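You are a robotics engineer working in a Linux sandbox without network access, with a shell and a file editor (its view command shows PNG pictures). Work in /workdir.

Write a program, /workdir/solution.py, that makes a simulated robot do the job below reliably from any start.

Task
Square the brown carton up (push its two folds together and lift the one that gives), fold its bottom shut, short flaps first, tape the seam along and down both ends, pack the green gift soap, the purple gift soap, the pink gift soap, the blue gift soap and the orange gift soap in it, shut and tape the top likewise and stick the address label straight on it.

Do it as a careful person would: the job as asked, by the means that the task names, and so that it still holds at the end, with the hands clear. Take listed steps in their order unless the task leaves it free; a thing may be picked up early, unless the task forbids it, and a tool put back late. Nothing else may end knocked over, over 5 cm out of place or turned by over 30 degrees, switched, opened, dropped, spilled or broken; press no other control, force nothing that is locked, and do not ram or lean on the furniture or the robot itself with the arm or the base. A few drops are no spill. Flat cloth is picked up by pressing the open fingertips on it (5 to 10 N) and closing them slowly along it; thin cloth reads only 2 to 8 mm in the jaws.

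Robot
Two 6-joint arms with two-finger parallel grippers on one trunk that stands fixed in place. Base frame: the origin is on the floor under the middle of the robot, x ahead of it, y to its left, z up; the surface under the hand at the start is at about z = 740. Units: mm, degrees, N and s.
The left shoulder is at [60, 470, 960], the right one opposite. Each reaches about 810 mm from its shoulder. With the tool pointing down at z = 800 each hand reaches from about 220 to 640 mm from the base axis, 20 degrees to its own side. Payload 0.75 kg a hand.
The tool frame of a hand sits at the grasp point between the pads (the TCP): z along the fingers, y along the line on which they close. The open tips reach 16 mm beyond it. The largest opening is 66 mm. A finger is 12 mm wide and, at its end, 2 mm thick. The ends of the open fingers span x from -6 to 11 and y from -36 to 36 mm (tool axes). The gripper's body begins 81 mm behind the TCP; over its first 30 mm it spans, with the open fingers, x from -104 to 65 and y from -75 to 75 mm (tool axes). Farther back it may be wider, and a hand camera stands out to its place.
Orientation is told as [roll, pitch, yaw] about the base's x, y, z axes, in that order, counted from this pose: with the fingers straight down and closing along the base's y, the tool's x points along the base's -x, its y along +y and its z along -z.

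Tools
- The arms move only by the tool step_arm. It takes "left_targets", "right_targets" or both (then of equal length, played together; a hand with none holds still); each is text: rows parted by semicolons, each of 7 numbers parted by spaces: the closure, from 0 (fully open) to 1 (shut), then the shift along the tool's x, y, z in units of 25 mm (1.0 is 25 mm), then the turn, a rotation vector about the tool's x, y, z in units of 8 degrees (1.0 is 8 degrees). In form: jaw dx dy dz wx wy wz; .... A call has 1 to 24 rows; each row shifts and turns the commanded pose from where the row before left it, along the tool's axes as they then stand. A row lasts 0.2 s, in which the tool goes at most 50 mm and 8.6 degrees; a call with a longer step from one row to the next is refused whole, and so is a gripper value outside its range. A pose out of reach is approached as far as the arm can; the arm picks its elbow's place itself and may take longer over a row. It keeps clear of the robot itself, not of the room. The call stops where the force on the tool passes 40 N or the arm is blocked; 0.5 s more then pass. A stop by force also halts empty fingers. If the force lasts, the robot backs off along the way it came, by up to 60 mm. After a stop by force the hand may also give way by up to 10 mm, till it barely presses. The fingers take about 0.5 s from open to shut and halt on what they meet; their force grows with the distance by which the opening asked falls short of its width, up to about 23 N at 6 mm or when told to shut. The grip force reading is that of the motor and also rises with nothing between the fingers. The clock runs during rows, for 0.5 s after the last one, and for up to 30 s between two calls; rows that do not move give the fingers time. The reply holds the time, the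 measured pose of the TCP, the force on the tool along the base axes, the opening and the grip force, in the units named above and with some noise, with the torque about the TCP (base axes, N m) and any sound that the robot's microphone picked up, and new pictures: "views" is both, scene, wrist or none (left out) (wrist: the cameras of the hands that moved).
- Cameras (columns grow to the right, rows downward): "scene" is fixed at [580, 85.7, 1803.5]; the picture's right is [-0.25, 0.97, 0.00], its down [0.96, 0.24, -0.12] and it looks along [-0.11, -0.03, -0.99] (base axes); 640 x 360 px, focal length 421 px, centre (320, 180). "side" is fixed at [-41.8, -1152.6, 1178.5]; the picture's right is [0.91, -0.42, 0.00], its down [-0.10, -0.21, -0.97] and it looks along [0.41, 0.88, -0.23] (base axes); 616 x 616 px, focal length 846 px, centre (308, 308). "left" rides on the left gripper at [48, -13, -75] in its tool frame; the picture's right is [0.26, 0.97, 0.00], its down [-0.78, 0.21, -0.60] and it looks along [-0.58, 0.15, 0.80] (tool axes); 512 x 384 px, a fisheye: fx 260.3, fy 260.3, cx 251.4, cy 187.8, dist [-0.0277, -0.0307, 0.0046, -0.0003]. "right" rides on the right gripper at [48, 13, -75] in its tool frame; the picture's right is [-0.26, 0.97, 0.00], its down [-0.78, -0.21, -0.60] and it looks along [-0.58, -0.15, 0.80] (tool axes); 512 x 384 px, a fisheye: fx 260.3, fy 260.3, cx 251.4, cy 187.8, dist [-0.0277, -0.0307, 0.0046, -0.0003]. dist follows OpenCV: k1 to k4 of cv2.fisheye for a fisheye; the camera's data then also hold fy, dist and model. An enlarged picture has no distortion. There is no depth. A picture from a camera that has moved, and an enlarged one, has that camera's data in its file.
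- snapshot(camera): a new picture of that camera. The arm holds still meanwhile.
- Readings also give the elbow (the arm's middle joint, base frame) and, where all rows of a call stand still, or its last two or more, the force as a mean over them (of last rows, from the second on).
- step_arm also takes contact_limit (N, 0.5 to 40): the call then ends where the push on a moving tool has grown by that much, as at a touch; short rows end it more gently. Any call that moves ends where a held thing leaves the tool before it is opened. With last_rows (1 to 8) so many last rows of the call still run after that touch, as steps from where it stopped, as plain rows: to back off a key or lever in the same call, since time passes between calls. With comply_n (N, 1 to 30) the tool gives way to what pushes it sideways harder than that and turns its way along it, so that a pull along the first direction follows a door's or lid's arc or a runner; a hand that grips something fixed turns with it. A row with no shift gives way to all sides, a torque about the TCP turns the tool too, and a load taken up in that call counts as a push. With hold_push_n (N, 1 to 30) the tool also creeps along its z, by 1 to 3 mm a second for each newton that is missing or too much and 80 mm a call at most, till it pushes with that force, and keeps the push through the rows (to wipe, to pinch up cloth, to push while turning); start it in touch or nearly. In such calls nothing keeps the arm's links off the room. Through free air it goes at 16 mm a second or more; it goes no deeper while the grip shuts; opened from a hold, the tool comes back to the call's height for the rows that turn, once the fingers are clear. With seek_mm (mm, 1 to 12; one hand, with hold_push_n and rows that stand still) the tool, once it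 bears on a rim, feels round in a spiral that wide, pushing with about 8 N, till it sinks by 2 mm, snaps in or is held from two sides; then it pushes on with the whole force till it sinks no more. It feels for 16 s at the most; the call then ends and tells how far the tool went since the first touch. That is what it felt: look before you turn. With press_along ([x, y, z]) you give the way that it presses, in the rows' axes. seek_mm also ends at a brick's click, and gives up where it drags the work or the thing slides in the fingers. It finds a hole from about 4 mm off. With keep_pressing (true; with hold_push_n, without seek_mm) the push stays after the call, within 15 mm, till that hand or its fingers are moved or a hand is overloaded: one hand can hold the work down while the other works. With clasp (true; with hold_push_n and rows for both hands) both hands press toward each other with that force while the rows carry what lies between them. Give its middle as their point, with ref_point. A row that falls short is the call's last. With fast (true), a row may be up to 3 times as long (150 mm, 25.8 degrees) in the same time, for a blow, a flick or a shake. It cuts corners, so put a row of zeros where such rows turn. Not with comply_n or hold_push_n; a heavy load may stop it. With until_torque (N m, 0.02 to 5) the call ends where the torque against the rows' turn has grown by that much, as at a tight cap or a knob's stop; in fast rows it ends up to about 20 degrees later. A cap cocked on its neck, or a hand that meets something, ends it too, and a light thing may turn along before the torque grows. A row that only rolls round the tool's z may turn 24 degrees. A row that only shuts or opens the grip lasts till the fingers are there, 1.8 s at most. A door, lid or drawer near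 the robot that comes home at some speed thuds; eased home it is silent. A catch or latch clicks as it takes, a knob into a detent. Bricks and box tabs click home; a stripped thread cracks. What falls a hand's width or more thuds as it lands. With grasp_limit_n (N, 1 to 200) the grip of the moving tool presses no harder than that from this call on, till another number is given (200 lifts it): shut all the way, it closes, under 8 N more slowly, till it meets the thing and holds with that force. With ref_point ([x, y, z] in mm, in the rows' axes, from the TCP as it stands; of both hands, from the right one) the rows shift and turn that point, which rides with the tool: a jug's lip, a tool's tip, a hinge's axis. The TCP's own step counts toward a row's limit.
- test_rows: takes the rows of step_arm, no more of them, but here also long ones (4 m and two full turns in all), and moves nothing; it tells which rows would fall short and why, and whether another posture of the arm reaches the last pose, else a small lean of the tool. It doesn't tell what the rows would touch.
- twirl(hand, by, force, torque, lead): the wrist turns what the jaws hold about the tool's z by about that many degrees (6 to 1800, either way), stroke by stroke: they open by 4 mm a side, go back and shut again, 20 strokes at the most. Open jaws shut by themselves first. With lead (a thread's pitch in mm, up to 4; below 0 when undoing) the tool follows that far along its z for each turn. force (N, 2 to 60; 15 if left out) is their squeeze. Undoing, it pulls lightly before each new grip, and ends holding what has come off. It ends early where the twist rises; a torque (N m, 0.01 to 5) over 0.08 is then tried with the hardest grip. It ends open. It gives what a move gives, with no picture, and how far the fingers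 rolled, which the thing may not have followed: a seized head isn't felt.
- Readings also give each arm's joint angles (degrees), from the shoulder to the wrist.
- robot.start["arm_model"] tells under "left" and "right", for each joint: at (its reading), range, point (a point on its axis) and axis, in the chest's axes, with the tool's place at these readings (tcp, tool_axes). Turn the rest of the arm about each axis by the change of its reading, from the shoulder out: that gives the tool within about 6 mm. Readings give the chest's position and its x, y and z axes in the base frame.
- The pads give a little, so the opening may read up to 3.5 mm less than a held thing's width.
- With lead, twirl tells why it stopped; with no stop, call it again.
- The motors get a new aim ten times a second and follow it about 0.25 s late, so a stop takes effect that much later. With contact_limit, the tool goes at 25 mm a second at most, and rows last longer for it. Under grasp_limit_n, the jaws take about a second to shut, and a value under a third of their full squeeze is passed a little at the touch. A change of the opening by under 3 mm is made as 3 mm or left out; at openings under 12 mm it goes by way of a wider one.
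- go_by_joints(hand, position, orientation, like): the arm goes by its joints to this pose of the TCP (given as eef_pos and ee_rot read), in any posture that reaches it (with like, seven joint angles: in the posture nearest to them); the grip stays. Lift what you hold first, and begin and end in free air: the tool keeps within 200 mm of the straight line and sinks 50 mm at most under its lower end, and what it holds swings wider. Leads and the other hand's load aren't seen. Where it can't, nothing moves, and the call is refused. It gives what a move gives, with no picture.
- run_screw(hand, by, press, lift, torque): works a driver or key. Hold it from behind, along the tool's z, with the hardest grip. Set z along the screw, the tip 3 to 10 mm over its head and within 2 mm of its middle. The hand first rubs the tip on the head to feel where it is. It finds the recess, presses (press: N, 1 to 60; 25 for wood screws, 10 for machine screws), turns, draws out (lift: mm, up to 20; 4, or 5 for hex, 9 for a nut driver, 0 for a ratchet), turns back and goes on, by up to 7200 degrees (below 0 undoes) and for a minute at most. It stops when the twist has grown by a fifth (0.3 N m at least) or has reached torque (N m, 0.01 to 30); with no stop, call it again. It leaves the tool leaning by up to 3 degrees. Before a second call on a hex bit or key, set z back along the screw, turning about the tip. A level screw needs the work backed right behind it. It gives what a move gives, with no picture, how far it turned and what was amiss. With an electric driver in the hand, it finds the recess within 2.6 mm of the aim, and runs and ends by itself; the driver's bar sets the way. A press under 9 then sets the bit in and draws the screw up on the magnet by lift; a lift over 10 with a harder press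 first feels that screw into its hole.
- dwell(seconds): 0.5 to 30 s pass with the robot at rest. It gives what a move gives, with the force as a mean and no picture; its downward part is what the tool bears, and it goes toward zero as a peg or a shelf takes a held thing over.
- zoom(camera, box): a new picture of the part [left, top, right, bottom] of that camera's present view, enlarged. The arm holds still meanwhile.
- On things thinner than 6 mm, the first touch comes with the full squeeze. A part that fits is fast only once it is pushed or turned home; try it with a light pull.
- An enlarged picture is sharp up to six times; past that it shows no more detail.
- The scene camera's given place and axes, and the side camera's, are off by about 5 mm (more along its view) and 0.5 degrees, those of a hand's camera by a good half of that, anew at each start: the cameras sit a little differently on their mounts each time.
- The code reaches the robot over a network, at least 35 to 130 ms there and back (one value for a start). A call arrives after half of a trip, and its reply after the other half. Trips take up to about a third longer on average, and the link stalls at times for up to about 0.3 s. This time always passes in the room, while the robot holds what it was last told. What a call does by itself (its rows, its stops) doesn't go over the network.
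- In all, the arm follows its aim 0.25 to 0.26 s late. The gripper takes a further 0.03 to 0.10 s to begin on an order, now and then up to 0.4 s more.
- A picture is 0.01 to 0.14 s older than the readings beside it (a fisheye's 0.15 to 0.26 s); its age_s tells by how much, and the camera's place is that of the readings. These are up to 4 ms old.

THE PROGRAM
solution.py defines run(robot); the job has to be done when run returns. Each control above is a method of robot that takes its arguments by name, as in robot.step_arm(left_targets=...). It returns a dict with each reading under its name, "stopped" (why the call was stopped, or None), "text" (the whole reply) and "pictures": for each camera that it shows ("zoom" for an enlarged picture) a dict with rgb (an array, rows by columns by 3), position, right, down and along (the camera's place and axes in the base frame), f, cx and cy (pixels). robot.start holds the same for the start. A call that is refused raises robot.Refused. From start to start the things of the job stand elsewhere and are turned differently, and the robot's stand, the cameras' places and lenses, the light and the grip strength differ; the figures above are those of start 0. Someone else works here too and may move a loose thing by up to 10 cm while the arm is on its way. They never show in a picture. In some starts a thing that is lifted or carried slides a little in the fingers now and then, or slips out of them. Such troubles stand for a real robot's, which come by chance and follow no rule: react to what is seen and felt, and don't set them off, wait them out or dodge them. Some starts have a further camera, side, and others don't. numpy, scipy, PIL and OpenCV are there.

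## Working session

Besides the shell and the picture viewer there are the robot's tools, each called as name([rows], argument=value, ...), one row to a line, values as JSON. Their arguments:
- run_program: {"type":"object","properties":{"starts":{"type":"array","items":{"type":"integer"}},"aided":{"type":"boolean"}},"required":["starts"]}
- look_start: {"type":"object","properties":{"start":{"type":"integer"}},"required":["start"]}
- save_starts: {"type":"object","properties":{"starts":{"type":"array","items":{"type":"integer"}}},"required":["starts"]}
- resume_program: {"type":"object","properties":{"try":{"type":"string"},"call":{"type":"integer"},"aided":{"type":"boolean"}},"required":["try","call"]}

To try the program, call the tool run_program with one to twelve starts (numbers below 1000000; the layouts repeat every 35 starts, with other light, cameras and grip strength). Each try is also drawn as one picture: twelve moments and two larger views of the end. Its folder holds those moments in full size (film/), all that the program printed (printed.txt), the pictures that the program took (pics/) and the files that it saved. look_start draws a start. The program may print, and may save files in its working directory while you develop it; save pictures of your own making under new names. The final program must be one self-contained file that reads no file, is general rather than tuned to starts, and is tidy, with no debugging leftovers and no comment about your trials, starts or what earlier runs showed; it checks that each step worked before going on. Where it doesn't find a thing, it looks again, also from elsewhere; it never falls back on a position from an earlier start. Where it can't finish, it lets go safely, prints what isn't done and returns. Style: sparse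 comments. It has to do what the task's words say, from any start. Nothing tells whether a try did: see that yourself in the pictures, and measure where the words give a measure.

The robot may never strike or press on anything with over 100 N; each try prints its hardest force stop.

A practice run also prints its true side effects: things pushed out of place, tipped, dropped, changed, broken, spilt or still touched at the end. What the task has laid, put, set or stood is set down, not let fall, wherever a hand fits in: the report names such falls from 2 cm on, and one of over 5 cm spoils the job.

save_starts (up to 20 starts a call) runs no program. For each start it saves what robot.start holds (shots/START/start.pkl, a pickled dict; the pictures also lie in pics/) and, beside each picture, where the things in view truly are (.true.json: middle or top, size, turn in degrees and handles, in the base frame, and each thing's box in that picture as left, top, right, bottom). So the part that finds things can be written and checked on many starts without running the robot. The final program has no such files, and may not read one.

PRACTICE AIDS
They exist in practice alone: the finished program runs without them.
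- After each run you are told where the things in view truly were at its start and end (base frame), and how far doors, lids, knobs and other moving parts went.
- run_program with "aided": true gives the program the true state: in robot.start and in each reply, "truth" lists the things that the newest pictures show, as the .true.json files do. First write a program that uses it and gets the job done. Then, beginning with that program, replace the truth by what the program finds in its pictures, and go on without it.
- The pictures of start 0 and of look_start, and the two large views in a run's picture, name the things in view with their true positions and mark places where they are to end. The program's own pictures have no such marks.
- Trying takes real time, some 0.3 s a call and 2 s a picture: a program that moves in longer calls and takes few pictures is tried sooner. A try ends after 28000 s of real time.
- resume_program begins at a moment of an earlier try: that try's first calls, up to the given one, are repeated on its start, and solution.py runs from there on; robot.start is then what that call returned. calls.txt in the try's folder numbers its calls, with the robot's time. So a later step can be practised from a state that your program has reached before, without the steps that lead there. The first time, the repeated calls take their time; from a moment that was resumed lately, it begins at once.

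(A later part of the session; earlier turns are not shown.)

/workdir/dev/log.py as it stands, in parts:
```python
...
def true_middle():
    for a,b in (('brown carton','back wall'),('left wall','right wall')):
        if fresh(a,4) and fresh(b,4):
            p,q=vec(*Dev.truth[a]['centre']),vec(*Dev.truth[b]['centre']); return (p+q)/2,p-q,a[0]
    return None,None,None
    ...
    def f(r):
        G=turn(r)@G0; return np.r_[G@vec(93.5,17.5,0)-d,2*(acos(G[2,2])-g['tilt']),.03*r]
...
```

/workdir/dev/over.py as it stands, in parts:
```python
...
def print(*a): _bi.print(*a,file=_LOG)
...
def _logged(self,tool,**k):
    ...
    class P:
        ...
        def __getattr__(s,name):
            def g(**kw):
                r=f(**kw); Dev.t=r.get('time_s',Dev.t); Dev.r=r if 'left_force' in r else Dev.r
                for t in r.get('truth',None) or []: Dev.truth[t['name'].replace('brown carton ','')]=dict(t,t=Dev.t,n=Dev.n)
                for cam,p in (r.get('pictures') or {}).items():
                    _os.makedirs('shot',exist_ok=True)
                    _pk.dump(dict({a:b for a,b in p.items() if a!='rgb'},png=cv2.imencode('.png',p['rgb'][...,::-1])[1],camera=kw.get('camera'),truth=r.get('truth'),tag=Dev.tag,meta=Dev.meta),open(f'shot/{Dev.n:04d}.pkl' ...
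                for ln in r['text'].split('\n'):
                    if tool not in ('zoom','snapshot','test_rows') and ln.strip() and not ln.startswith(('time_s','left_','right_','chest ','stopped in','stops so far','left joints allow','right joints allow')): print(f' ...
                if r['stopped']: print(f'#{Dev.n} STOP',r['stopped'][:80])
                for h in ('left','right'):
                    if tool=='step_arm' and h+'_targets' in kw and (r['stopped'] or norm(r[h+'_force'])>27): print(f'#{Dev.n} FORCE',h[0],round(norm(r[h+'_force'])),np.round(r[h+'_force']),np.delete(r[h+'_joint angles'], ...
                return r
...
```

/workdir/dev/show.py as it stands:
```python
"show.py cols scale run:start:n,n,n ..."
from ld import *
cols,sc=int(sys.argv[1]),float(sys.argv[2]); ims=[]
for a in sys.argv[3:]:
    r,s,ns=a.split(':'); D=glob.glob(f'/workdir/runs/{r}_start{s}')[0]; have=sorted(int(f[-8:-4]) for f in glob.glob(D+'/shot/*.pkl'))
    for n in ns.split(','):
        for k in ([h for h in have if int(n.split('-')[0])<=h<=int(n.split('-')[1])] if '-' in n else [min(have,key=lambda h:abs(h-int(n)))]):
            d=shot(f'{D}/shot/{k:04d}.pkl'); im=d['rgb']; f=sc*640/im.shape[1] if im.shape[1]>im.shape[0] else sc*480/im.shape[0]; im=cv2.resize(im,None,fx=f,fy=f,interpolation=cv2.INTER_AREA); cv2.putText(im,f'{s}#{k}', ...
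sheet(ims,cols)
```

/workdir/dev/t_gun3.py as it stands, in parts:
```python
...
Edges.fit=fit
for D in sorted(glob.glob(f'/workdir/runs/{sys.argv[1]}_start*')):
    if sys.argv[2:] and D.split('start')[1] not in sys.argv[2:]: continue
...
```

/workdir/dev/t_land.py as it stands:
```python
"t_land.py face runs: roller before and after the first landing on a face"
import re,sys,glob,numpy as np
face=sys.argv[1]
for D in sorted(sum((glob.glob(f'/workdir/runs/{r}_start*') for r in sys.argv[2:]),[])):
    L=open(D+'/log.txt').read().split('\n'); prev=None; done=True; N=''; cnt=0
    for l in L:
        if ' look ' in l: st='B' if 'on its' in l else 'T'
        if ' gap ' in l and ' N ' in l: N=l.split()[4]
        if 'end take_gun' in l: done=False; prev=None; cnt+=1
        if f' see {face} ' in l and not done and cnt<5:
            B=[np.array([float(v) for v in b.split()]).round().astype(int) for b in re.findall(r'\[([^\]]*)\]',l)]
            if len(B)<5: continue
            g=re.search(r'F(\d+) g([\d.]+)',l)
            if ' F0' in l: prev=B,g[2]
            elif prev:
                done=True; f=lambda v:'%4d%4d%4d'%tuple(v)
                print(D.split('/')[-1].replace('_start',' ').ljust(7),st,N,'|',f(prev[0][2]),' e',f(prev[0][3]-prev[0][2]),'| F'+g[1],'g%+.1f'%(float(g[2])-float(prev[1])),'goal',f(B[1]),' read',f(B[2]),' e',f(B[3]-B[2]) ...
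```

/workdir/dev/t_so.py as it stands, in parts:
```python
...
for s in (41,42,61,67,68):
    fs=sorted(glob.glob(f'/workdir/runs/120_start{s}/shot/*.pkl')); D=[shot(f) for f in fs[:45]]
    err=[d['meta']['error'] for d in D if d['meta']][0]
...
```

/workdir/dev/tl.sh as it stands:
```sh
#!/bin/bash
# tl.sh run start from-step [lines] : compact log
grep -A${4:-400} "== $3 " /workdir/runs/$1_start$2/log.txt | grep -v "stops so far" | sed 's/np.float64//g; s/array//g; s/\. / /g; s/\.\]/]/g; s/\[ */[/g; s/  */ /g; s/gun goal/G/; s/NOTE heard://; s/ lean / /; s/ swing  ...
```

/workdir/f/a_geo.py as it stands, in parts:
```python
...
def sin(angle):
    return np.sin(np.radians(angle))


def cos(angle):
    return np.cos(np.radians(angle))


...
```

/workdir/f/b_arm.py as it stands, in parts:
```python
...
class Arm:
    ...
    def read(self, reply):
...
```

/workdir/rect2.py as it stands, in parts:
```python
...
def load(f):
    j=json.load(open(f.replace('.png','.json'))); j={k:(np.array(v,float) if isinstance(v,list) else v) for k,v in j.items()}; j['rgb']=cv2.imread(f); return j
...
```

```bash
cd /workdir/dev && python3 t_land.py 1 126 128 | grep -v "128 99  T"; python3 t_last2.py 124 126 128
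```

```text
126 35  B 23.4 |  147   0 -19  e    6   0  -2 | F6 g+2.1 goal  123 -14 -10  read  123  -8 -11  e    7   0   0  true  130  -8 -11  55 6 -1
126 35  B 24.2 |  143  -3 -16  e    9  -1  -3 | F5 g+2.2 goal  122 -18 -12  read  123 -14 -17  e    6   0  -1  true  129 -14 -18  53 8 -2
126 36  B 28.1 |  143   0 -16  e    2   4  -1 | F6 g+1.5 goal  126  -8 -10  read  124  -1  -7  e    5   1  -5  true  129   0 -12  58 -1 -3
126 36  T 28.1 |  146   0 -13  e    2   5  -3 | F6 g+1.5 goal  125  -9 -10  read  124  -6 -12  e    4   2  -5  true  128  -4 -17  57 1 0
126 37  B 28.2 |  143  -6 -15  e    7   2  -3 | F6 g+2.1 goal  128 -10 -12  read  126  -3  -8  e    6  -6  -1  true  132  -9  -9  55 6 -2
126 37  B 27.4 |  141  -2 -11  e    5   1  -5 | F6 g+2.8 goal  129 -11 -13  read  126  -5  -8  e    6  -5  -4  true  132 -10 -12  54 7 -2
126 37  B 27.1 |  144  -2 -13  e    3  -1   0 | F7 g+2.5 goal  127 -15 -15  read  126  -8 -14  e    4  -3  -1  true  130 -11 -15  52 10 -3
126 37  T 27.6 |  148   3 -11  e    3  -3  -2 | F6 g+2.1 goal  123 -10 -13  read  122  -5 -15  e    6  -4  -3  true  128  -9 -18  55 4 1
126 38  B 32.5 |  147  -3 -16  e    2  -1  -4 | F6 g+0.4 goal  128  -4  -9  read  127   1  -7  e    3  -3  -3  true  130  -2 -10  57 8 3
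126 38  B 32.4 |  148  -5 -14  e    2  -2  -1 | F6 g+1.5 goal  127  -4 -12  read  125   1  -9  e    6  -6  -2  true  131  -5 -11  55 9 3
126 45  B 33.2 |  149  -8 -17  e    7   6  -9 | F6 g+1.5 goal  128   1 -13  read  125   7  -8  e    5  -4  -7  true  130   3 -15  57 2 -1
126 45  B 32.5 |  148  -3 -14  e    3   8 -12 | F7 g+1.3 goal  127  -6 -11  read  126   0  -6  e    2   2  -9  true  128   2 -15  57 4 -3
126 45  B 32.6 |  141  -3  -7  e    2   5 -11 | F6 g+1.5 goal  134  -5 -12  read  130   1  -8  e   -2   2 -10  true  128   3 -18  56 6 -1
126 45  T 32.9 |  138   0 -16  e    0   6  -8 | F6 g+1.5 goal  126  -6 -10  read  125  -2 -13  e    4   4 -14  true  129   2 -27  55 5 1
126 47  B 25.4 |  145  -3 -10  e    1  -1   1 | F7 g+1.7 goal  131  -5  -8  read  130   3  -7  e    3  -3  -2  true  133   0  -9  58 0 0
126 48  B 31.5 |  143  -8 -10  e    7  11 -10 | F6 g+0.8 goal  130   5 -13  read  127   9 -11  e    5   1  -7  true  132  10 -18  58 3 1
126 48  B 31.5 |  151   4 -15  e    3   1  -3 | F6 g+0.8 goal  126  -6 -11  read  124   0  -9  e    5  -1  -4  true  129  -1 -13  58 4 -1
126 63  B 27.1 |  145   8 -13  e   -2   2   1 | F6 g+2.1 goal  129 -10 -11  read  128  -3 -13  e    3  -1  -5  true  131  -4 -18  56 5 -2
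126 67  B 25.8 |  145   2 -13  e    2   2  -1 | F6 g+2.2 goal  129  -8 -10  read  128  -3  -9  e    3  -1  -5  true  131  -4 -14  55 6 -2
126 67  B 25.9 |  136   1 -10  e   -5   0  -8 | F6 g+2.5 goal  133  -7 -11  read  131   0 -11  e   -1  -5 -12  true  130  -5 -23  54 7 -1
126 67  T 25.6 |  144   5  -6  e   -1   2  -4 | F6 g+1.9 goal  129  -3 -10  read  127   2  -7  e   -1  -5  -4  true  126  -3 -11  57 3 1
126 97  B 33.3 |  148  -6 -17  e    4   4  -6 | F6 g+0.8 goal  128   1 -11  read  126   4 -10  e    3  -3  -4  true  129   1 -14  58 3 0
126 97  B 32.4 |  145   0 -15  e    3  -2  -5 | F6 g+1.1 goal  127 -11 -12  read  124  -5 -10  e    7  -2  -3  true  131  -7 -13  56 5 -2
126 97  T 32.5 |  146  -1 -15  e    2   2  -5 | F6 g+0.8 goal  129  -4 -13  read  128   1 -12  e    0  -5  -3  true  128  -4 -15  58 2 1
128 39  B 24.8 |  150   7 -12  e    0   0   1 | F6 g+2.3 goal  130 -11 -16  read  128  -6 -16  e    2  -5  -1  true  130 -11 -17  52 11 -3
128 40  B 21.5 |  144   2 -13  e    1  -2  -1 | F6 g+3.3 goal  138 -12 -14  read  134  -5 -10  e    0  -1  -2  true  134  -6 -12  52 12 -3
128 40  T 21.9 |  147   8 -19  e    4   2  -2 | F6 g+2.2 goal  125  -3  -9  read  123  -2 -11  e    5   1  -1  true  128  -1 -12  59 -2 2
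128 43  B 28.3 |  142   5 -16  e    5  -3   4 | F6 g+0.9 goal  133   3 -11  read  131  12  -4  e    5  -9   2  true  136   3  -2  54 11 4
128 43  B 28.2 |  142   3 -14  e    5   2   0 | F6 g+0.0 goal  116   0 -10  read  113   4   4  e    3  -1   3  true  116   3   7  63 0 2
128 46  B 22.8 |  147   4 -11  e    0  -4   1 | F6 g+2.0 goal  131  -8 -11  read  126   1  -8  e    4  -7  -3  true  130  -6 -11  52 12 0
128 46  T 22.9 |  147   4  -4  e    3  -2  -3 | F6 g+2.0 goal  126 -10 -11  read  125  -6 -12  e    3  -4  -3  true  128 -10 -15  54 7 2
128 49  B 32.3 |  141  -1 -15  e    3   4  -2 | F6 g+2.0 goal  128  -7 -14  read  120  -3 -12  e    4   1  -3  true  124  -2 -15  53 14 1
128 49  B 32.8 |  140   3 -14  e    2   5  -1 | F6 g+2.0 goal  129 -10 -16  read  125  -3  -9  e    3   4  -2  true  128   1 -11  51 16 1
128 49  T 32.7 |  142  -1 -19  e    1  -1  -4 | F6 g+2.0 goal  129  -5 -10  read  125   1  -7  e    2  -7  -3  true  127  -6 -10  60 -2 -2
128 52  B 26.8 |  148  -1 -14  e    0  -3   1 | F6 g+2.4 goal  136  -1 -14  read  132   4 -15  e    1  -5   0  true  133  -1 -15  45 21 13
128 52  B 27.0 |  150   5 -11  e    2  -1   1 | F6 g+2.4 goal  136  -3 -20  read  128   4 -13  e    1  -3   0  true  129   1 -13  47 19 6
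128 53  B 20.5 |  143   6 -13  e    1   1  -5 | F4 g+0.7 goal  132 -10 -16  read  132  -7 -18  e   -1   4  -1  true  131  -3 -19  57 5 -2
128 53  B 20.7 |  144   3 -22  e    1   0  -2 | F6 g+2.3 goal  127  -7 -12  read  127  -2 -17  e    1  -2   0  true  128  -4 -17  53 11 -1
128 56  B 32.7 |  147   9 -15  e    2  -1   0 | F6 g+1.7 goal  129  -2 -12  read  126   2 -10  e    6  -4  -4  true  132  -2 -14  54 7 1
128 56  T 32.5 |  148   4 -17  e    0   0   0 | F6 g+1.7 goal  126   4 -13  read  123   8 -12  e    3  -5  -3  true  126   3 -15  57 0 0
128 58  B 21.7 |  145   4 -15  e    3   1  -1 | F6 g+3.6 goal  128 -19 -15  read  112 -14  -7  e   -5   3   3  true  107 -11  -4  57 10 -4
128 63  B 26.8 |  145   9 -14  e   -1   0   0 | F6 g+2.1 goal  133  -5 -11  read  129   2  -7  e    3   1  -2  true  132   3  -9  58 3 -1
128 69  B 21.6 |  150   1 -17  e    5  -1   0 | F6 g+2.0 goal  121  -5  -8  read  119   1  -9  e    8  -4  -3  true  127  -3 -12  57 3 -2
128 69  B 21.5 |  147  -3 -18  e    6   2  -3 | F7 g+2.4 goal  124 -12  -9  read  122 -11  -9  e    6   3  -4  true  128  -8 -13  60 -0 -4
128 69  T 22.0 |  145   1 -13  e    5   2  -4 | F7 g+2.0 goal  124 -10 -11  read  124  -6 -11  e    6  -1  -5  true  130  -7 -16  58 -1 -0
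128 99  B 30.0 |  147  -1 -16  e    3   3  -1 | F6 g+1.1 goal  132   7 -11  read  129  13  -9  e    3  -7  -4  true  132   6 -13  55 6 3
124 103 B F6 box(1,3) n-4 +2 | T F3 box(-4,-0) n-1 +2
124 35 B F7 box(3,1) n-3 +2
124 44 B F3 box(3,3) n-4 +0 | T F3 box(-2,0) n-3 +0
124 50 B F6 box(1,0) n-7 +2 | T F7 box(-2,-1) n-8 +1
124 51 B F3 box(-0,-0) n-3 +1 | T F3 box(-4,0) n-1 +1
124 54 B F3 box(2,-2) n2 +0 | T F7 box(-4,-0) n-7 +3
124 60 B F6 box(1,-2) n1 +1 | T F6 box(-2,-0) n-1 +3
124 63 B F7 box(3,1) n-7 +2
124 66 B F6 box(2,0) n-6 +2 | T F6 box(-3,-1) n-6 +3
124 69 
124 97 B F6 box(3,-1) n-1 +2
124 99 
126 35 B F3 box(3,11) n-13 +0 | B F3 box(2,16) n-20 +0
126 36 B F6 box(2,12) n-12 +1 | T F6 box(-2,1) n-5 +3
126 37 B F6 box(6,19) n-28 +0 | B F6 box(5,11) n-21 +0 | B F3 box(4,10) n-13 +0 | T F6 box(-2,0) n-9 +3
126 38 B F6 box(2,10) n-12 +0 | B F6 box(2,9) n-14 +0 | B F6 box(1,8) n-13 +0 | B F7 box(1,4) n-7 +2 | T F6 box(-0,-0) n-4 +2
126 45 B F3 box(2,14) n-17 +0 | B F7 box(2,12) n-10 +0 | B F6 box(3,11) n-8 +1 | T F6 box(-1,0) n2 +3
126 47 B F7 box(5,12) n-12 +0 | B F7 box(2,5) n-10 +2 | T F3 box(0,0) n-3 +1
126 48 B F6 box(4,14) n-14 +0 | B F6 box(3,11) n-12 +0
126 63 B F6 box(4,10) n-14 +1
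126 67 B F6 box(2,9) n-13 +0 | B F6 box(1,6) n-11 +1 | T F6 box(-1,-0) n-3 +3
126 69 
126 97 B F6 box(2,10) n-9 +0 | B F6 box(3,7) n-14 +0 | T F6 box(-1,-0) n-4 +2
126 99 
128 39 B F6 box(3,7) n-18 +2
128 40 B F6 box(9,8) n-14 +2 | T F6 box(-3,-0) n-1 +3
128 43 B F6 box(9,8) n-5 +0 | B F6 box(-3,13) n-10 +0
128 46 B F6 box(2,13) n-19 +2 | T F6 box(-2,-0) n-10 +3
128 49 B F6 box(-3,5) n-7 +2 | B F6 box(2,13) n-12 +1 | T F6 box(3,1) n-7 +3
128 52 B F6 box(1,7) n-8 +0 | B F6 box(-0,4) n-3 +2
128 53 B F4 box(0,1) n-4 +1 | B F6 box(-3,4) n-8 +2
128 56 B F6 box(1,7) n-9 +2 | T F6 box(-2,-5) n8 +0
128 58 B F6 box(-24,26) n-37 +0
128 63 B F6 box(3,8) n-5 +2
128 69 B F6 box(1,12) n-15 +2 | B F7 box(1,12) n-20 +0 | T F7 box(-1,1) n-8 +3
128 99 B F6 box(5,10) n-4 +0 | T F7 box(-1,-0) n1 +3 | T F6 box(0,-0) n0 +3 | T F6 box(-1,-2) n1 +3 | T F6 box(-4,2) n1 +3 | T F6 box(-2,-1) n4 +3 | T F6 box(-2,-1) n3 +3 | T F6 box(-4,2) n-0 +3 | T F6 box(-2,-1) n4 +3 | T F6 box(-4,2) n-3 +3 | T F7 box(-2,-1) n2 +3 | T F6 box(-2,-1) n1 +3
```

```bash
cd /workdir && diff bak/124/g_job.py f/g_job.py | grep -n -i -A6 -B6 "brace\|hold_down" | head -120; grep -n -A8 "def hold_down\|def press" bak/124/b_arm.py bak/126/b_arm.py
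```

```text
93----
94->         outcomes = [box.folded(85, 85, *long) for long in ((52, 52), (52, -12), (-12, 52))]
95->         if self.look(*outcomes, flaps=(0, 0, 25, 25)).flaps[2:].min() < 35:
96-304c321
97-<         arm.move(pose(0).pushing(-18 * UP))
98----
99:>         arm.hold_down(pose(0), 18)
100-313c330,331
101-<         grip = To(gun.at(44, 0, -7), turn(heading(gun.angle), -6) @ aim(gun.angle, 72, 180), .4)
102----
103->         off_feeder = np.clip(112 - (gun.at(44, 0) - self.label.at(44, 0))[1], 6, 16)
104->         grip = To(gun.at(44, 0, -7), turn(heading(gun.angle), -off_feeder) @ aim(gun.angle, 72, 180), .4)
105-339,340c357
--
112----
113->         if not gun.stroke(SEAM, -97, 30, 4):
114-343a361,362
115->         if laid and gun.cuts == cuts:
116->             ends.add(FIRST_END)
117-347,348c366,367
118:<         other.move(brace.pushing(-18 * UP), speed=30)
119-<         gun.stroke(SEAM, 30, 102, 2)
120----
121:>         other.hold_down(brace, 19)
122->         cuts, laid = gun.cuts, gun.stroke(SEAM, 30, 102, 2)
123-350c369,370
124-<         if gun.stroke(LAST_END, -12, -60, 0 if LAST_END in ends else 2):
125----
126->         whole = laid and gun.cuts == cuts
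127->         if gun.stroke(LAST_END, -12, -60, 0 if LAST_END in ends else 2) and whole:
bak/124/b_arm.py:286:    def press(self, force):
bak/124/b_arm.py-287-        """Bear on what the hand touches, with every joint's friction taken up the way that it pushes."""
bak/124/b_arm.py-288-        self.row = self.row._replace(wanted=self.q, slack=np.clip(self.jacobian(self.q).T @ force / .3, -1, 1))
bak/124/b_arm.py-289-        self.move(To(push=force), To())
bak/124/b_arm.py-290-
bak/124/b_arm.py-291-    def relax(self):
bak/124/b_arm.py-292-        self.row = self.row._replace(slack=-self.row.slack)
bak/124/b_arm.py-293-        self.move(To(push=ZERO), To())
bak/124/b_arm.py-294-
--
bak/126/b_arm.py:289:    def press(self, force):
bak/126/b_arm.py-290-        """Bear on what the hand touches, with every joint's friction taken up the way that it pushes."""
bak/126/b_arm.py-291-        self.row = self.row._replace(wanted=self.q, slack=np.clip(self.jacobian(self.q).T @ force / .3, -1, 1))
bak/126/b_arm.py-292-        self.move(To(push=force), To())
bak/126/b_arm.py-293-
bak/126/b_arm.py:294:    def hold_down(self, pose, force):
bak/126/b_arm.py-295-        self.move(pose.pushing(-force / 3 * UP), speed=30)
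bak/126/b_arm.py-296-        self.press(-force * UP)
bak/126/b_arm.py-297-
bak/126/b_arm.py-298-    def relax(self):
bak/126/b_arm.py-299-        self.row = self.row._replace(slack=-self.row.slack)
bak/126/b_arm.py-300-        self.move(To(push=ZERO), To())
bak/126/b_arm.py-301-
bak/126/b_arm.py-302-    def let_go(self):
```

```bash
cd /workdir/dev && cat > t_mv.py <<'E'
"t_mv.py run_start [first n] [last n]: how the carton's parts move from picture to picture"
import re,sys,glob,pickle,numpy as np
D=glob.glob(f'/workdir/runs/{sys.argv[1]}')[0]; L=open(D+'/log.txt').read().split('\n')
a,b=int(sys.argv[2]),int(sys.argv[3]); ref={}; what={}
for l in L:
    if not l.startswith('#'): continue
    n=int(l.split()[0][1:])
    if ' look ' in l and n<=a: box=[float(v) for v in re.findall(r'\[([^\]]*)\]',l)[0].split()]
    if ' see ' in l or ' stroke ' in l or ' look ' in l: what[n]=' '.join(l.split()[1:3])+' '+(re.search(r' F\d+',l) or [''])[0]
t=np.radians(box[2]); nn=np.array([np.cos(t),np.sin(t),0]); u=np.array([-nn[1],nn[0],0]); C=np.array([box[0],box[1],740]); f=lambda v:np.array([v@u,v@nn,v[2]])
K=sys.argv[4].split(',') if len(sys.argv)>4 else ['inside','brown carton','back wall','left wall','right wall']
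for p in sorted(glob.glob(D+'/shot/*.pkl')):
    n=int(p[-8:-4])
    if not a<=n<=b: continue
    T={t['name'].replace('brown carton ',''):t for t in pickle.load(open(p,'rb'))['truth']}; out=[]
    for k in K:
        if k in T:
            v=f(np.array(T[k].get('centre',T[k].get('top')))-C); new=k not in ref; d=v-ref.setdefault(k,v); out.append(('@' if new else ' ')+'%4.0f%4.0f%4.0f'%tuple(v if new else d))
        else: out.append(' '*13)
    print(n,what.get(n,'').ljust(16),' |'.join(out))
E
python3 t_mv.py 128_start46 195 330; python3 t_mv.py 124_start66 205 330;  python3 t_mv.py 128_start58 200 335
```

```text
198 look on          @   3   6 161 |@   4 -71 121 |              |              |             
199                      0   0   0 |    0   0   0 |              |              |             
216                      6  -1   4 |    4  -1   4 |@   1  83 126 |@ 116   7 121 |             
235 see -1  F0           5  -1   4 |    4  -1   4 |    0   0   0 |    1   1   0 |             
236 see -1  F0           5  -1   4 |    4  -1   4 |    0   0   0 |    1   1   0 |             
247 see -1  F5           6  -1   4 |    5  -1   4 |    1  -1   0 |    1   1   0 |             
250 stroke (-1,  F5      6  -1   4 |    5  -1   4 |    1  -1   0 |    1   1   0 |             
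252 see 0  F0            6  -1   4 |    5  -1   4 |    1  -1   0 |    1   1   0 |             
263 see 0  F5            2  -3   0 |    5  -2   0 |   -1  -1  -5 |    1   4   0 |             
266 stroke (0,  F5       2  -2   0 |    5  -2   0 |   -1  -1  -5 |    1   4   0 |             
274 see 0  F5            3   5   0 |    6   5   0 |    1   6  -5 |    2  10   0 |             
277 stroke (0,  F5       3   5   0 |    7   6   0 |    1   6  -5 |    2  10   0 |             
279 see 0  F0            3  11   2 |    6   9   5 |    1  10  -5 |    2  14   2 |             
281 see 1  F0            3  11   2 |    6   9   5 |    1  10  -5 |    2  14   2 |             
292 see 1  F6           -0  13   1 |   -2  13   3 |    1  13  -5 |   -2  11   2 |             
295 stroke (1,  F6      -3  13   0 |   -5  13   2 |    2  14  -5 |   -4   9   1 |             
313 look on             -1  12   0 |   -8  12   0 |              |              |             
314                     -1  12   0 |   -8  12   0 |              |              |             
210 look on          @   3  -2 161 |@   9 -79 121 |              |              |             
211                      0   0   0 |    0   0   0 |              |              |             
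226                      1   1   0 |   -0   1   1 |              |@ 112   6 121 |             
243 see -1  F0           0   0   0 |   -1   1   1 |@  -8  75 122 |    0   0   0 |             
254 see -1  F5           1   1   0 |    1   1   1 |    0   0   0 |    0   0   0 |             
257 stroke (-1,  F5      1   1   0 |    0   0   1 |    1  -1   0 |    0   0   0 |             
259 see 0  F0            0   0   0 |    0   0   1 |    1  -1   0 |    0   0   0 |             
270 see 0  F5            0   0   0 |   -1   1   0 |    0   0  -1 |    0   0   0 |             
273 stroke (0,  F5       0   0   0 |   -0   1   0 |    0   0  -1 |    0   0   0 |             
280 see 0  F5            0   0   0 |    0   0   0 |   -1  -1  -1 |    0   0   0 |             
283 stroke (0,  F5       0   0   0 |    0   0   0 |   -1  -1  -1 |    0   0   0 |             
285 see 0  F0            0   0   0 |    0   0   0 |   -1  -1  -1 |    0   0   0 |             
287 see 1  F0            0   0   0 |    0   0   0 |   -1  -1  -1 |    0   0   0 |             
298 see 1  F6            0   0   0 |   -1   1   0 |   -1  -1  -1 |   -1  -1   0 |             
301 stroke (1,  F6       0   0   0 |   -1   1   0 |   -1  -1  -1 |   -1  -1   0 |             
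319 look on              1   2   0 |    0   2   0 |              |              |             
320                      1   2   0 |    0   2   0 |              |              |             
206 look on          @   7  -4 161 |@   9 -81 121 |              |              |             
207                      0   0   0 |    0   0   0 |              |              |             
224                      4  -2   3 |    4  -2   3 |@   7  71 125 |@ 121  -1 121 |             
242 see -1  F0           4  -2   3 |    4  -2   3 |    0   0   0 |    0   0   0 |             
243 see -1  F0           4  -2   3 |    4  -2   3 |    0   0   0 |    0   0   0 |             
254 see -1  F5           4  -2   3 |    4  -2   3 |    0   0   0 |    1   0   0 |             
257 stroke (-1,  F5      5  -2   3 |    4  -2   4 |    0   0   0 |    1   0   0 |             
259 see 0  F0            5  -2   3 |    4  -2   4 |    0   0   0 |    1   0   0 |             
270 see 0  F5           -1  -3   0 |    2  -3   0 |   -1  -1  -4 |   -0   1   0 |             
273 stroke (0,  F5      -1  -3   0 |    2  -3   0 |   -1  -1  -4 |   -0   1   0 |             
281 see 0  F5           -0   3   0 |    2   2   0 |    1   4  -4 |    0   6   0 |             
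284 stroke (0,  F5      -0   3   0 |    3   3   1 |    1   4  -4 |    1   7   0 |             
286 see 0  F0           -1   6   1 |    2   5   3 |    1   7  -4 |    1   9   2 |             
288 see 1  F0            0   6   1 |    2   5   3 |    1   7  -4 |   -0   9   2 |             
299 see 1  F6          -25  26  16 |  -56  21  44 |   -0   4 -11 |  -35 -28  18 |             
304 see 1  F0          -51   1   4 |  -78   2   9 |  -22  -5  -4 |  -56 -39   5 |             
325                    -46  -4   0 |  -73   0   0 |              |              |@-141  27 121
326                    -46  -4   0 |  -73   0   0 |              |              |    0   0   0
330 look on            -46  -4   0 |  -73   0   0 |              |              |             
331                    -46  -4   0 |  -73   0   0 |              |              |             
```

```bash
cd /workdir && grep -E "FORCE l" runs/12[34]_*/log.txt | grep -E "hold_shut|run_tape|fold_top" | sed 's/runs.//; s/.log.txt//' | cut -c1-170; grep -h "end hold_shut" runs/124_*/log.txt | awk '{print $4}' | tr '\n' ' '; echo;  grep -h "end hold_shut" runs/128_*/log.txt | awk '{print $4}' | tr '\n' ' '; grep -h -B1 "end hold_shut" runs/12[48]_*/log.txt | grep followed | cut -c1-100 | head -50
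```

```text
124_start103:#300 FORCE l 28 [-6.  5. 27.] [ 34.  20.  97.  44.  48. -92.] ['tape', 'run_tape', 'run_tape']
124_start103:#667 FORCE l 30 [-1.  4. 30.] [  35.   33.   92.   50.   43. -100.] ['tape', 'run_tape', 'run_tape']
124_start35:#455 FORCE l 28 [ 2.  0. 28.] [ 40.  41.  62.  42.  58. -73.] ['tape', 'run_tape', 'run_tape']
124_start51:#266 FORCE l 27 [ 2.  0. 27.] [ 44.  26.  88.  42.  45. -80.] ['tape', 'run_tape', 'run_tape']
124_start51:#653 FORCE l 29 [-4.  8. 28.] [ 44.  33.  92.  51.  37. -90.] ['tape', 'run_tape', 'run_tape']
124_start54:#205 FORCE l 29 [-5.  2. 28.] [ 59.  11. 114. -42.  21.  52.] ['tape', 'hold_shut']
124_start54:#266 FORCE l 35 [-11.  10.  32.] [ 34.  31.  79.  42.  58. -86.] ['tape', 'run_tape', 'run_tape']
124_start54:#595 FORCE l 29 [-5.  9. 27.] [ 64.  21. 116. -77.  21.  96.] ['tape', 'hold_shut']
124_start54:#667 FORCE l 3 [-3.  1. -0.] [ 35.  34.  90.  52.  44. -96.] ['tape', 'run_tape', 'run_tape']
124_start54:#700 FORCE l 29 [-5.  6. 28.] [ 64.  21. 116. -76.  22.  95.] ['tape', 'hold_shut']
124_start54:#760 FORCE l 34 [-1.  4. 34.] [ 35.  34.  92.  52.  43. -96.] ['tape', 'run_tape', 'run_tape']
124_start60:#263 FORCE l 29 [ 1.  3. 29.] [ 44.  26.  88.  44.  44. -75.] ['tape', 'run_tape', 'run_tape']
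124_start60:#631 FORCE l 28 [-3.  6. 27.] [ 44.  34.  90.  53.  34. -83.] ['tape', 'run_tape', 'run_tape']
124_start66:#279 FORCE l 28 [ 1.  1. 28.] [ 39.  28.  85.  44.  50. -81.] ['tape', 'run_tape', 'run_tape']
124_start66:#659 FORCE l 27 [-2.  4. 27.] [ 41.  36.  87.  52.  40. -86.] ['tape', 'run_tape', 'run_tape']
124_start97:#272 FORCE l 28 [ 2. -1. 28.] [ 47.  38.  68.  37.  52. -73.] ['tape', 'run_tape', 'run_tape']
lz913 lz839 lz916 lz916 lz913 lz839 lz917 lz843 lz843 lz843 lz843 lz915 lz841 lz918 lz844 lz844 lz915 lz842 lz915 lz914 lz840 lz917 
lz917 lz916 lz845 lz918 lz916 lz916 lz916 lz919 lz842 lz916 lz914 lz913 lz843 lz915 lz914 lz915 lz919 lz919 lz919 lz918 lz918 lz919 lz846 lz915 lz915 lz907 lz907 lz917 lz917 lz917 lz844 lz917 lz847 lz845 lz845 lz845 lz845 lz845 lz846 lz845 lz845 lz845 lz845 lz845 #238 followed 5 l at [91. -1.  9.] lag [ 1.  1. -4.] push [ 1. -1. -6.]
#605 followed 4 l at [89.  0.  9.] lag [ 3. -0. -4.] push [ 1. -0. -3.]
#219 followed 5 l at [91. -2.  9.] lag [ 1.  2. -4.] push [ 1.  0. -8.]
#394 followed 7 l at [93. -1.  8.] lag [-1.  1. -3.] push [ -3.   0. -11.]
#229 followed 6 l at [91. -2.  9.] lag [ 1.  2. -4.] push [-1.  0. -9.]
#682 followed 6 l at [92. -1.  9.] lag [-0.  1. -4.] push [-1.  0. -9.]
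#222 followed 6 l at [92. -1.  8.] lag [ 0.  1. -3.] push [-0.  1. -9.]
#618 followed 6 l at [92. -2.  9.] lag [-0.  2. -4.] push [ -1.   1. -11.]
#656 followed 5 l at [91. -2. 10.] lag [ 1.  2. -5.] push [ 0.  1. -7.]
#691 followed 6 l at [92. -1.  9.] lag [-0.  1. -4.] push [  1.   1. -10.]
#862 followed 6 l at [92.  0.  9.] lag [ 0. -0. -4.] push [ 0. -1. -9.]
#206 followed 5 l at [91.  0. 10.] lag [ 1. -0. -5.] push [ 2. -0. -6.]
#596 followed 5 l at [92. -2.  9.] lag [ 0.  2. -4.] push [ 2.  2. -5.]
#206 followed 6 l at [92. -1.  8.] lag [ 0.  1. -3.] push [-0.  0. -8.]
#576 followed 5 l at [91. -1. 10.] lag [ 1.  1. -5.] push [-1. -0. -6.]
#219 followed 6 l at [92. -2.  8.] lag [-0.  2. -3.] push [ -1.   1. -10.]
#221 followed 6 l at [94. -1.  6.] lag [-2.  1. -1.] push [ 2.  1. -9.]
#600 followed 5 l at [92. -2.  9.] lag [ 0.  2. -4.] push [ 0.  1. -4.]
#215 followed 6 l at [92. -0.  9.] lag [ 0.  0. -4.] push [-1.  1. -9.]
#221 followed 5 l at [90. -1. 10.] lag [ 2.  1. -5.] push [ 3.  1. -5.]
#230 followed 6 l at [91. -1.  7.] lag [ 1.  1. -2.] push [ 3.  1. -6.]
#695 followed 6 l at [90. -1.  8.] lag [ 2.  1. -3.] push [ 9.  2. -7.]
#269 followed 6 l at [92. -1.  8.] lag [-0.  1. -3.] push [ -3.   0. -10.]
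#449 followed 5 l at [96. -7.  7.] lag [-4.  7. -2.] push [1. 2. 0.]
#570 followed 5 l at [95. -5.  7.] lag [-3.  5. -2.] push [-2.  1. -2.]
#210 followed 7 l at [91. -0.  9.] lag [ 1.  0. -4.] push [  1.  -0. -10.]
#244 followed 5 l at [91.  0.  9.] lag [ 1. -0. -4.] push [ 3. -1. -6.]
#373 followed 4 l at [92. -0.  5.] lag [0. 0. 0.] push [3. 0. 3.]
#535 followed 4 l at [93. -0.  5.] lag [-1.  0. -0.] push [-2.  0. -0.]
#233 followed 6 l at [92.  0.  8.] lag [ 0. -0. -3.] push [ 1.  1. -9.]
#316 followed 4 l at [90.  1.  7.] lag [ 2. -1. -2.] push [ 2.  0. -1.]
#465 followed 4 l at [91. -1.  6.] lag [ 1.  1. -1.] push [ 2. -0.  1.]
#226 followed 6 l at [92. -1.  9.] lag [-0.  1. -4.] push [ -1.   0. -10.]
#421 followed 6 l at [91.  0. 10.] lag [ 1. -0. -5.] push [ -1.  -0. -11.]
#214 followed 6 l at [91. -1. 10.] lag [ 1.  1. -5.] push [ -2.  -1. -11.]
#662 followed 6 l at [93. -3. 10.] lag [-1.  3. -5.] push [ -1.   2. -10.]
#216 followed 5 l at [92. -1.  8.] lag [-0.  1. -3.] push [ 1.  1. -7.]
#340 followed 4 l at [92. -1.  5.] lag [-0.  1. -0.] push [-3. -2. -2.]
#463 followed 4 l at [94. -2.  8.] lag [-2.  2. -3.] push [-0. -1.  0.]
#217 followed 6 l at [92. -1.  8.] lag [ 0.  1. -3.] push [ 2.  0. -9.]
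#465 followed 6 l at [91. -1. 10.] lag [ 1.  1. -5.] push [ 3.  2. -6.]
#994 followed 6 l at [92. -1. 10.] lag [ 0.  1. -5.] push [  0.   1. -13.]
#1123 followed 5 l at [91. -1. 10.] lag [ 1.  1. -5.] push [ 0.  1. -4.]
#1238 followed 5 l at [91. -0. 10.] lag [ 1.  0. -5.] push [ 1.  1. -5.]
#1370 followed 4 l at [92. -0. 10.] lag [ 0.  0. -5.] push [-0.  1. -2.]
#1501 followed 5 l at [91. -2. 10.] lag [ 1.  2. -5.] push [ 1.  1. -3.]
#1613 followed 5 l at [91. -1. 10.] lag [ 1.  1. -5.] push [ 0.  1. -5.]
#1750 followed 5 l at [91. -2. 10.] lag [ 1.  2. -5.] push [-1.  1. -4.]
#1863 followed 5 l at [91. -2. 10.] lag [ 1.  2. -5.] push [-0.  1. -5.]
#1996 followed 5 l at [91. -2. 10.] lag [ 1.  2. -5.] push [ 2.  1. -4.]
```

```bash
cd /workdir && for s in 43 53 58; do grep -v "stops so far" runs/128_start$s/log.txt | grep -B3 -A3 " STOP " | sed 's/np.float64//g; s/array//g' | cut -c1-200 | head -24; echo ======; done
```

```text
#570 followed 5 l at [95. -5.  7.] lag [-3.  5. -2.] push [-2.  1. -2.]
#572 end hold_shut lz916
#577 glance (([5., 2.]), 0)
#578 STOP stopped in row 3 (right hand): the force on the tool passed its limit at 40 N (t
#578 FORCE r 2 [ 0. -0.  2.] [  38.   20.  109.  -26.   36. -121.] ['tape', 'take_gun', 'go']
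#578 TROUBLE stopped in row 3 (right hand): the force on the tool passed its limit at 40 N (the readings are from after the stop); the commanded pose is now the me ['tape:1452', 'g:1972', 'take_gun:14
#580 w89 b[? 90 87 88] t[? ? ? ?]
======
#421 followed 6 l at [91.  0. 10.] lag [ 1. -0. -5.] push [ -1.  -0. -11.]
#423 end hold_shut lz919
#428 glance (([2., 3.]), 0)
#429 STOP stopped in row 3 (right hand): the force on the tool passed its limit at 40 N (t
#429 FORCE r 4 [-2. -3.  3.] [  34.   11.  126.  -26.   33. -122.] ['tape', 'take_gun', 'go']
#429 TROUBLE stopped in row 3 (right hand): the force on the tool passed its limit at 40 N (the readings are from after the stop); the commanded pose is now the me ['tape:1452', 'g:1972', 'take_gun:14
#431 w92 b[? 92 85 88] t[? ? ? ?]
--
#1108 TROUBLE the right hand cannot reach [ 241. -152.  954.] and on ['fold_top:1742', 'splay:1627', 'approach:394', 'travel:391'] l[408. -10. 946.] gap45.9 r[ 297. -639. 1187.] gap36.6
#1110 w92 b[? ? ? 90] t[1 1 -27 -4]
#1116 look standi [370 -76  57  93  98  94  65 -26] moved [-5  4 -1] true-est [ 8.7 -6.1 -0.5] -2 w92 b[? ? ? 90] t[1 1 -27 -4]
#1125 STOP stopped in row 2 (left hand): the force on the tool passed its limit at 40 N (th
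#1125 FORCE l 4 [ 3. -4.  1.] [  54.   24.  105.   92.   15. -106.] ['fold_top', 'follow', 'follow']
#1125 TROUBLE stopped in row 2 (left hand): the force on the tool passed its limit at 40 N (the readings are from after the stop); the commanded pose is now the mea ['fold_top:1752', 'follow:1965', 'f
#1127 w92 b[90 ? 90 90] t[-1 ? -27 39]
======
#468 FORCE r 31 [ 5. -3. 30.] [  38.   16.  112.  -28.   42. -114.] ['approach', 'go', 'trim']
#469 FORCE r 30 [-2. -6. 29.] [  38.   16.  112.  -27.   42. -114.] ['approach', 'go', 'trim']
#470 glance (([ 6., -2.]), 0)
#471 STOP stopped in row 3 (right hand): the force on the tool passed its limit at 40 N (t
#471 FORCE r 2 [1. 2. 0.] [  38.   17.  112.  -28.   40. -112.] ['tape', 'take_gun', 'go']
#471 TROUBLE stopped in row 3 (right hand): the force on the tool passed its limit at 40 N (the readings are from after the stop); the commanded pose is now the me ['tape:1452', 'g:1972', 'take_gun:14
#473 w92 b[? 92 90 90] t[? ? ? ?]
--
#497 FORCE r 30 [ 1. -4. 29.] [  39.   16.  112.  -27.   42. -113.] ['approach', 'go', 'trim']
#498 FORCE r 27 [ 4. -3. 27.] [  38.   16.  112.  -27.   42. -113.] ['approach', 'go', 'trim']
#499 glance (([ 5., -2.]), 0)
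#500 STOP stopped in row 3 (right hand): the force on the tool passed its limit at 40 N (t
#500 FORCE r 2 [2. 0. 1.] [  38.   17.  112.  -28.   40. -112.] ['tape', 'take_gun', 'go']
#500 TROUBLE stopped in row 3 (right hand): the force on the tool passed its limit at 40 N (the readings are from after the stop); the commanded pose is now the me ['tape:1452', 'g:1972', 'take_gun:14
#502 w92 b[? 92 90 90] t[? ? ? ?]
======
```

```bash
cd /workdir/dev && python3 show.py 3 .9 128:43:579,580 128:53:430,431 128:58:472,473; grep -h "look on" ../runs/128_start53/log.txt | head -5;  grep -h "bounds" ../runs/128_start{43,53,58}/log.txt | cut -c60-200
```

```text
#151 look on its [353 -86  53  85  -2   1  -2   1] moved [-13   4   2] true-est [ 4.8 -1.5 -1. ] -5 w88 b[2 0 0 -0] t[? ? ? 0]
#182 look on its [358 -87  52  87  89  85  -2   1] moved [ 5 -1 -1] true-est [ 4.8 -3.  -1. ] -4 w88 b[86 92 0 -0] t[? 0 ? ?]
#214 look on its [358 -88  52  87  85  85  50  55] moved [ 0 -1 -1] true-est [ 3.7 -3.1 -1. ] -3 w89 b[88 92 53 53] t[? ? 2 ?]
#409 look on its [350 -90  46  90  96  83  52  55] moved [-8 -1 -6]  w92 b[89 92 53 53] t[0 ? -2 ?]
#440 look on its [351 -82  48  93  95 101  52  55] moved [1 8 2] true-est [ 2.  -2.7 -1. ] -2 w91 b[88 92 53 53] t[? ? ? ?]
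.2  1.1  1.3] bounds 262 -186 266 Thing(middle=array([638. ,   4.2, 740. ]), angle=np.float64(1.0)) n 10
.5 -1.1  6.5] bounds 204 -227 250 Thing(middle=array([584. ,   0.3, 740. ]), angle=np.float64(1.0)) n 9
.6 -1.  -6.7] bounds 266 -185 264 Thing(middle=array([632. ,  18.9, 740. ]), angle=np.float64(0.0)) n 10
```

View /workdir/v/a.png

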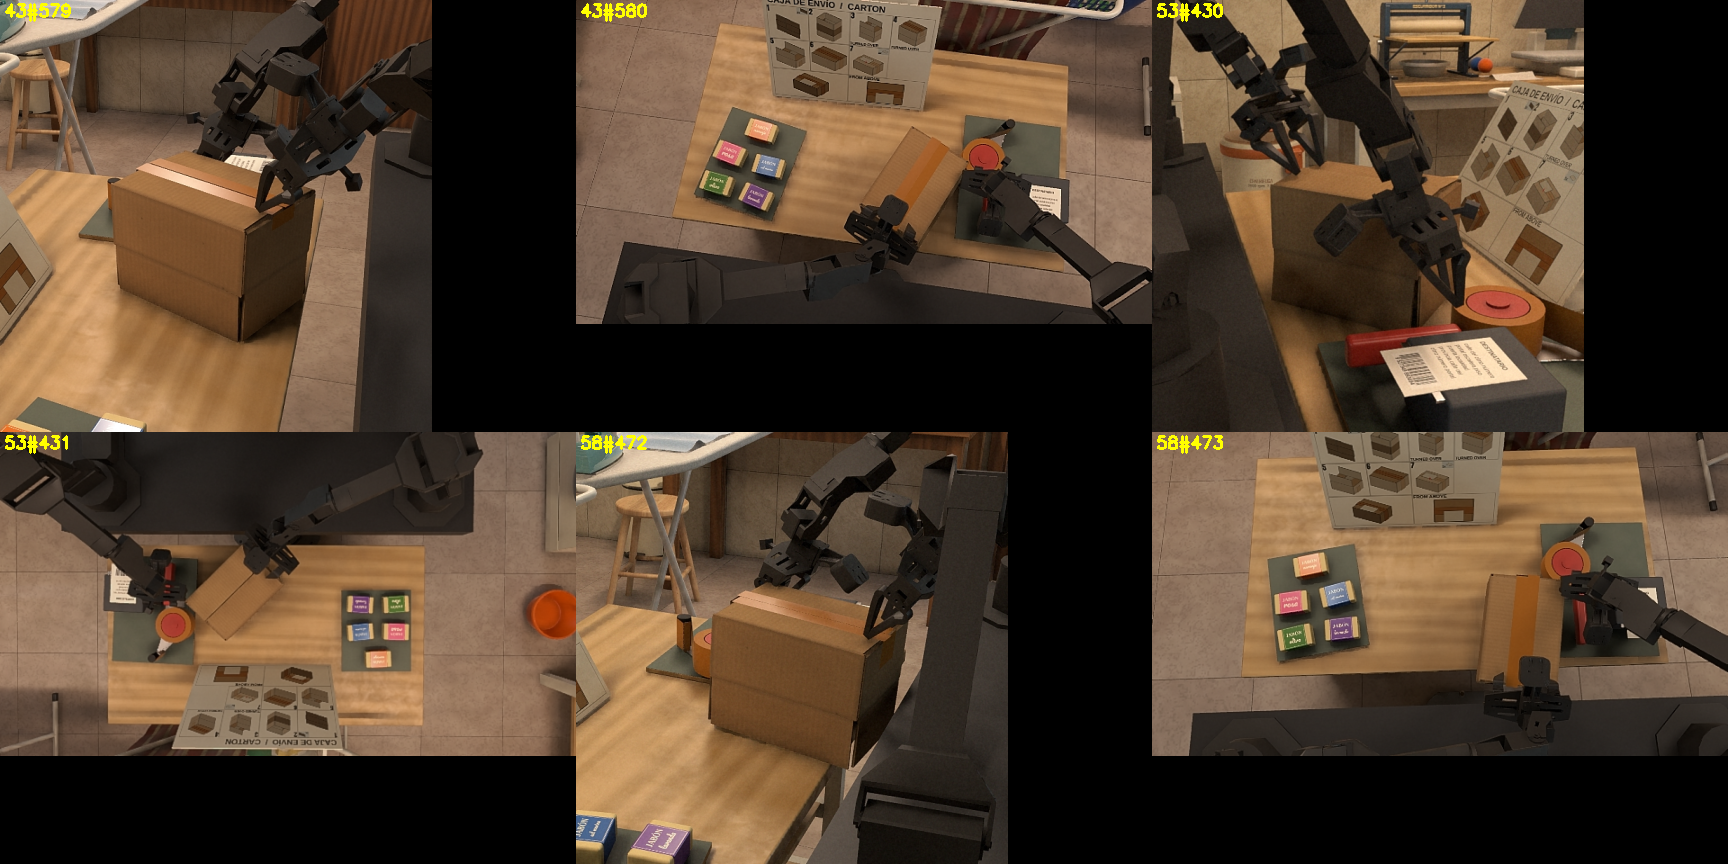

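```bash
cd /workdir && for s in 63 99 52 40; do grep -v "stops so far" runs/128_start$s/log.txt | grep -B4 -A5 "TROUBLE the [a-z]* soap" | sed 's/np.float64//g; s/array//g' | cut -c1-230 | head -22; echo ======; done
```

```text
#484 look standi [405  32  90  89  -2   0  -5 -30] moved [0 0 0] true-est [ 3.9  0.6 -1. ] -1 w? b[90 90 90 90] t[? 1 -28 -3]
#484 == 12 pack the blue soap t842 real1059
#489 glance (([ 4., -1.]), -1)
#496 gap 0.0 N 0.0 lag [0.3 1.1 1. ]
#496 TROUBLE the blue soap is not well in the jaws ['<lambda>:1169', 'pack:1657', 'put_soap:1668', 'take_soap:1702'] l[531. 295. 776.] gap0.0 r[ 301. -651. 1173.] gap36.4
#498 w? b[? 90 90 90] t[? 1 ? -3]
#502 look standi [398  32  90  89   3  -5  14   2] moved [-7  0  0] true-est [10.8  0.9 -1. ] -1 w? b[? 90 ? 90] t[-0 1 ? -3]
#509 glance (([ 4., -2.]), -1)
#516 gap 49.7 N 15.5 lag [ 1.9 -0.9  2.7]
#531 look standi [405  32  90  89  -2   0  -5 -31] moved [7 1 0] true-est [ 3.8  0.1 -1. ] -1 w? b[? 90 90 ?] t[-0 1 -28 -3]
======
#735 look standi [387  34  88  91  -3   1  -6 -31] moved [0 0 0] true-est [-1.8 -2.8 -1. ] 0 w? b[? 90 90 ?] t[0 1 -28 -4]
#735 == 10 pack the purple soap t1179 real1537
#741 glance (([-1., -0.]), 2)
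#747 gap 0.7 N 0.1 lag [ 2.2 -0.2  0.3]
#747 TROUBLE the purple soap is not well in the jaws ['<lambda>:1169', 'pack:1657', 'put_soap:1668', 'take_soap:1702'] l[283. 225. 777.] gap0.7 r[ 302. -662. 1176.] gap36.3
#749 w89 b[90 ? 90 90] t[0 ? ? -4]
#753 look standi [387  34  87  91  -3   1  -6 -28] moved [0 0 0] true-est [-1.7 -3.  -1. ] 1 w89 b[90 ? ? 90] t[0 1 ? -4]
#760 glance (([-1., -0.]), 1)
#768 gap 49.6 N 14.2 lag [0.8 0.6 0.9]
#782 look standi [387  34  88  91  -3   1  -6 -31] moved [0 0 0] true-est [-1.9 -2.8 -1. ] 1 w89 b[90 90 90 90] t[0 1 -28 -4]
======
#640 gap 49.6 N 15.7 lag [ 1.8 -0.1  0.8]
#655 look standi [383  46  91  89  -3   0  -5 -31] moved [0 0 0] true-est [-1.3  2.  -0.5] -2 w? b[? 90 90 90] t[? 1 -29 -3]
#655 == 10 pack the purple soap t1156 real1631
#661 glance None
#661 TROUBLE the purple soap is not under the hand ['<lambda>:1169', 'pack:1657', 'put_soap:1668', 'take_soap:1696'] l[375. 321. 839.] gap65.6 r[ 304. -652. 1173.] gap36.4
#663 w91 b[90 90 ? 90] t[0 1 ? -3]
#668 look standi [383  46  91  89  -3   0  20 -31] moved [0 0 0] true-est [-1.4  1.9 -0.5] -2 w91 b[? ? ? 90] t[0 1 ? -3]
#675 glance (([4., 7.]), 0)
#682 gap 49.6 N 16.4 lag [ 0.4 -0.   1.8]
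#696 look standi [383  46  91  89  -3   0  -5 -31] moved [0 0 0] true-est [-1.2  1.8 -0.5] -2 w91 b[90 90 90 90] t[0 1 -29 -3]
======
======
```

```bash
cd /workdir/dev && python3 show.py 3 .8 128:63:486,489,498 128:99:737,741,749 128:52:657,661,663; ../dev/tl.sh 128 40 13 16
```

```text
#514 == 13 pack the orange soap t857 real1081
#521 glance (([2., -3]), 0)
#528 gap 49.6 N 12.8 lag [1 1.7 2.3]
#529  thud
#529 STOP stopped in row 11 (left hand): the held thing left the tool; the commanded pose 
#529 FORCE l 6 [-6 1 -2] [13 25 77 22 72 -64] ['pack', 'put_soap']
#529 TROUBLE stopped in row 11 (left hand): the held thing left the tool; the commanded pose is now the measured one ['<lambda>:1169', 'pack:1657', 'p
#531 w? b[? 90 ? 90] t[? 0 ? 1]
#532 gap 0.0 N 14.8 lag [-1.2 0.3 -0.9]
#537 look standi [398 25 88 92 64 24 -1 -29] moved [0 0 0] true-est [6.6 -0.1 -1 ] 2 w? b[? ? ? 90] t[0 0 ? 1]
#544 glance (([2., -2]), 0)
#550 gap 49.6 N 13.4 lag [2.5 -0.6 3 ]
#564 look standi [398 25 88 92 -3 0 -2 -30] moved [0 0 0] true-est [6.6 0.2 -1 ] 2 w88 b[90 ? 90 90] t[0 0 -27 1]
#564 == 14 move it back t947 real1193
#572 gap 2.6 N 22.1 lag [-1.6 -2.4 0.1]
#576 followed 3 l at [74 -33 36] lag [2 -1 0] push [3 -1 -1]
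#581 look standi [410 -78 50 92 -3 2 -1 -31] moved [6 3 2] true-est [5.8 -0.2 -1 ] 3 w88 b[90 ? ? 90] t[0 0 -27 1]
```

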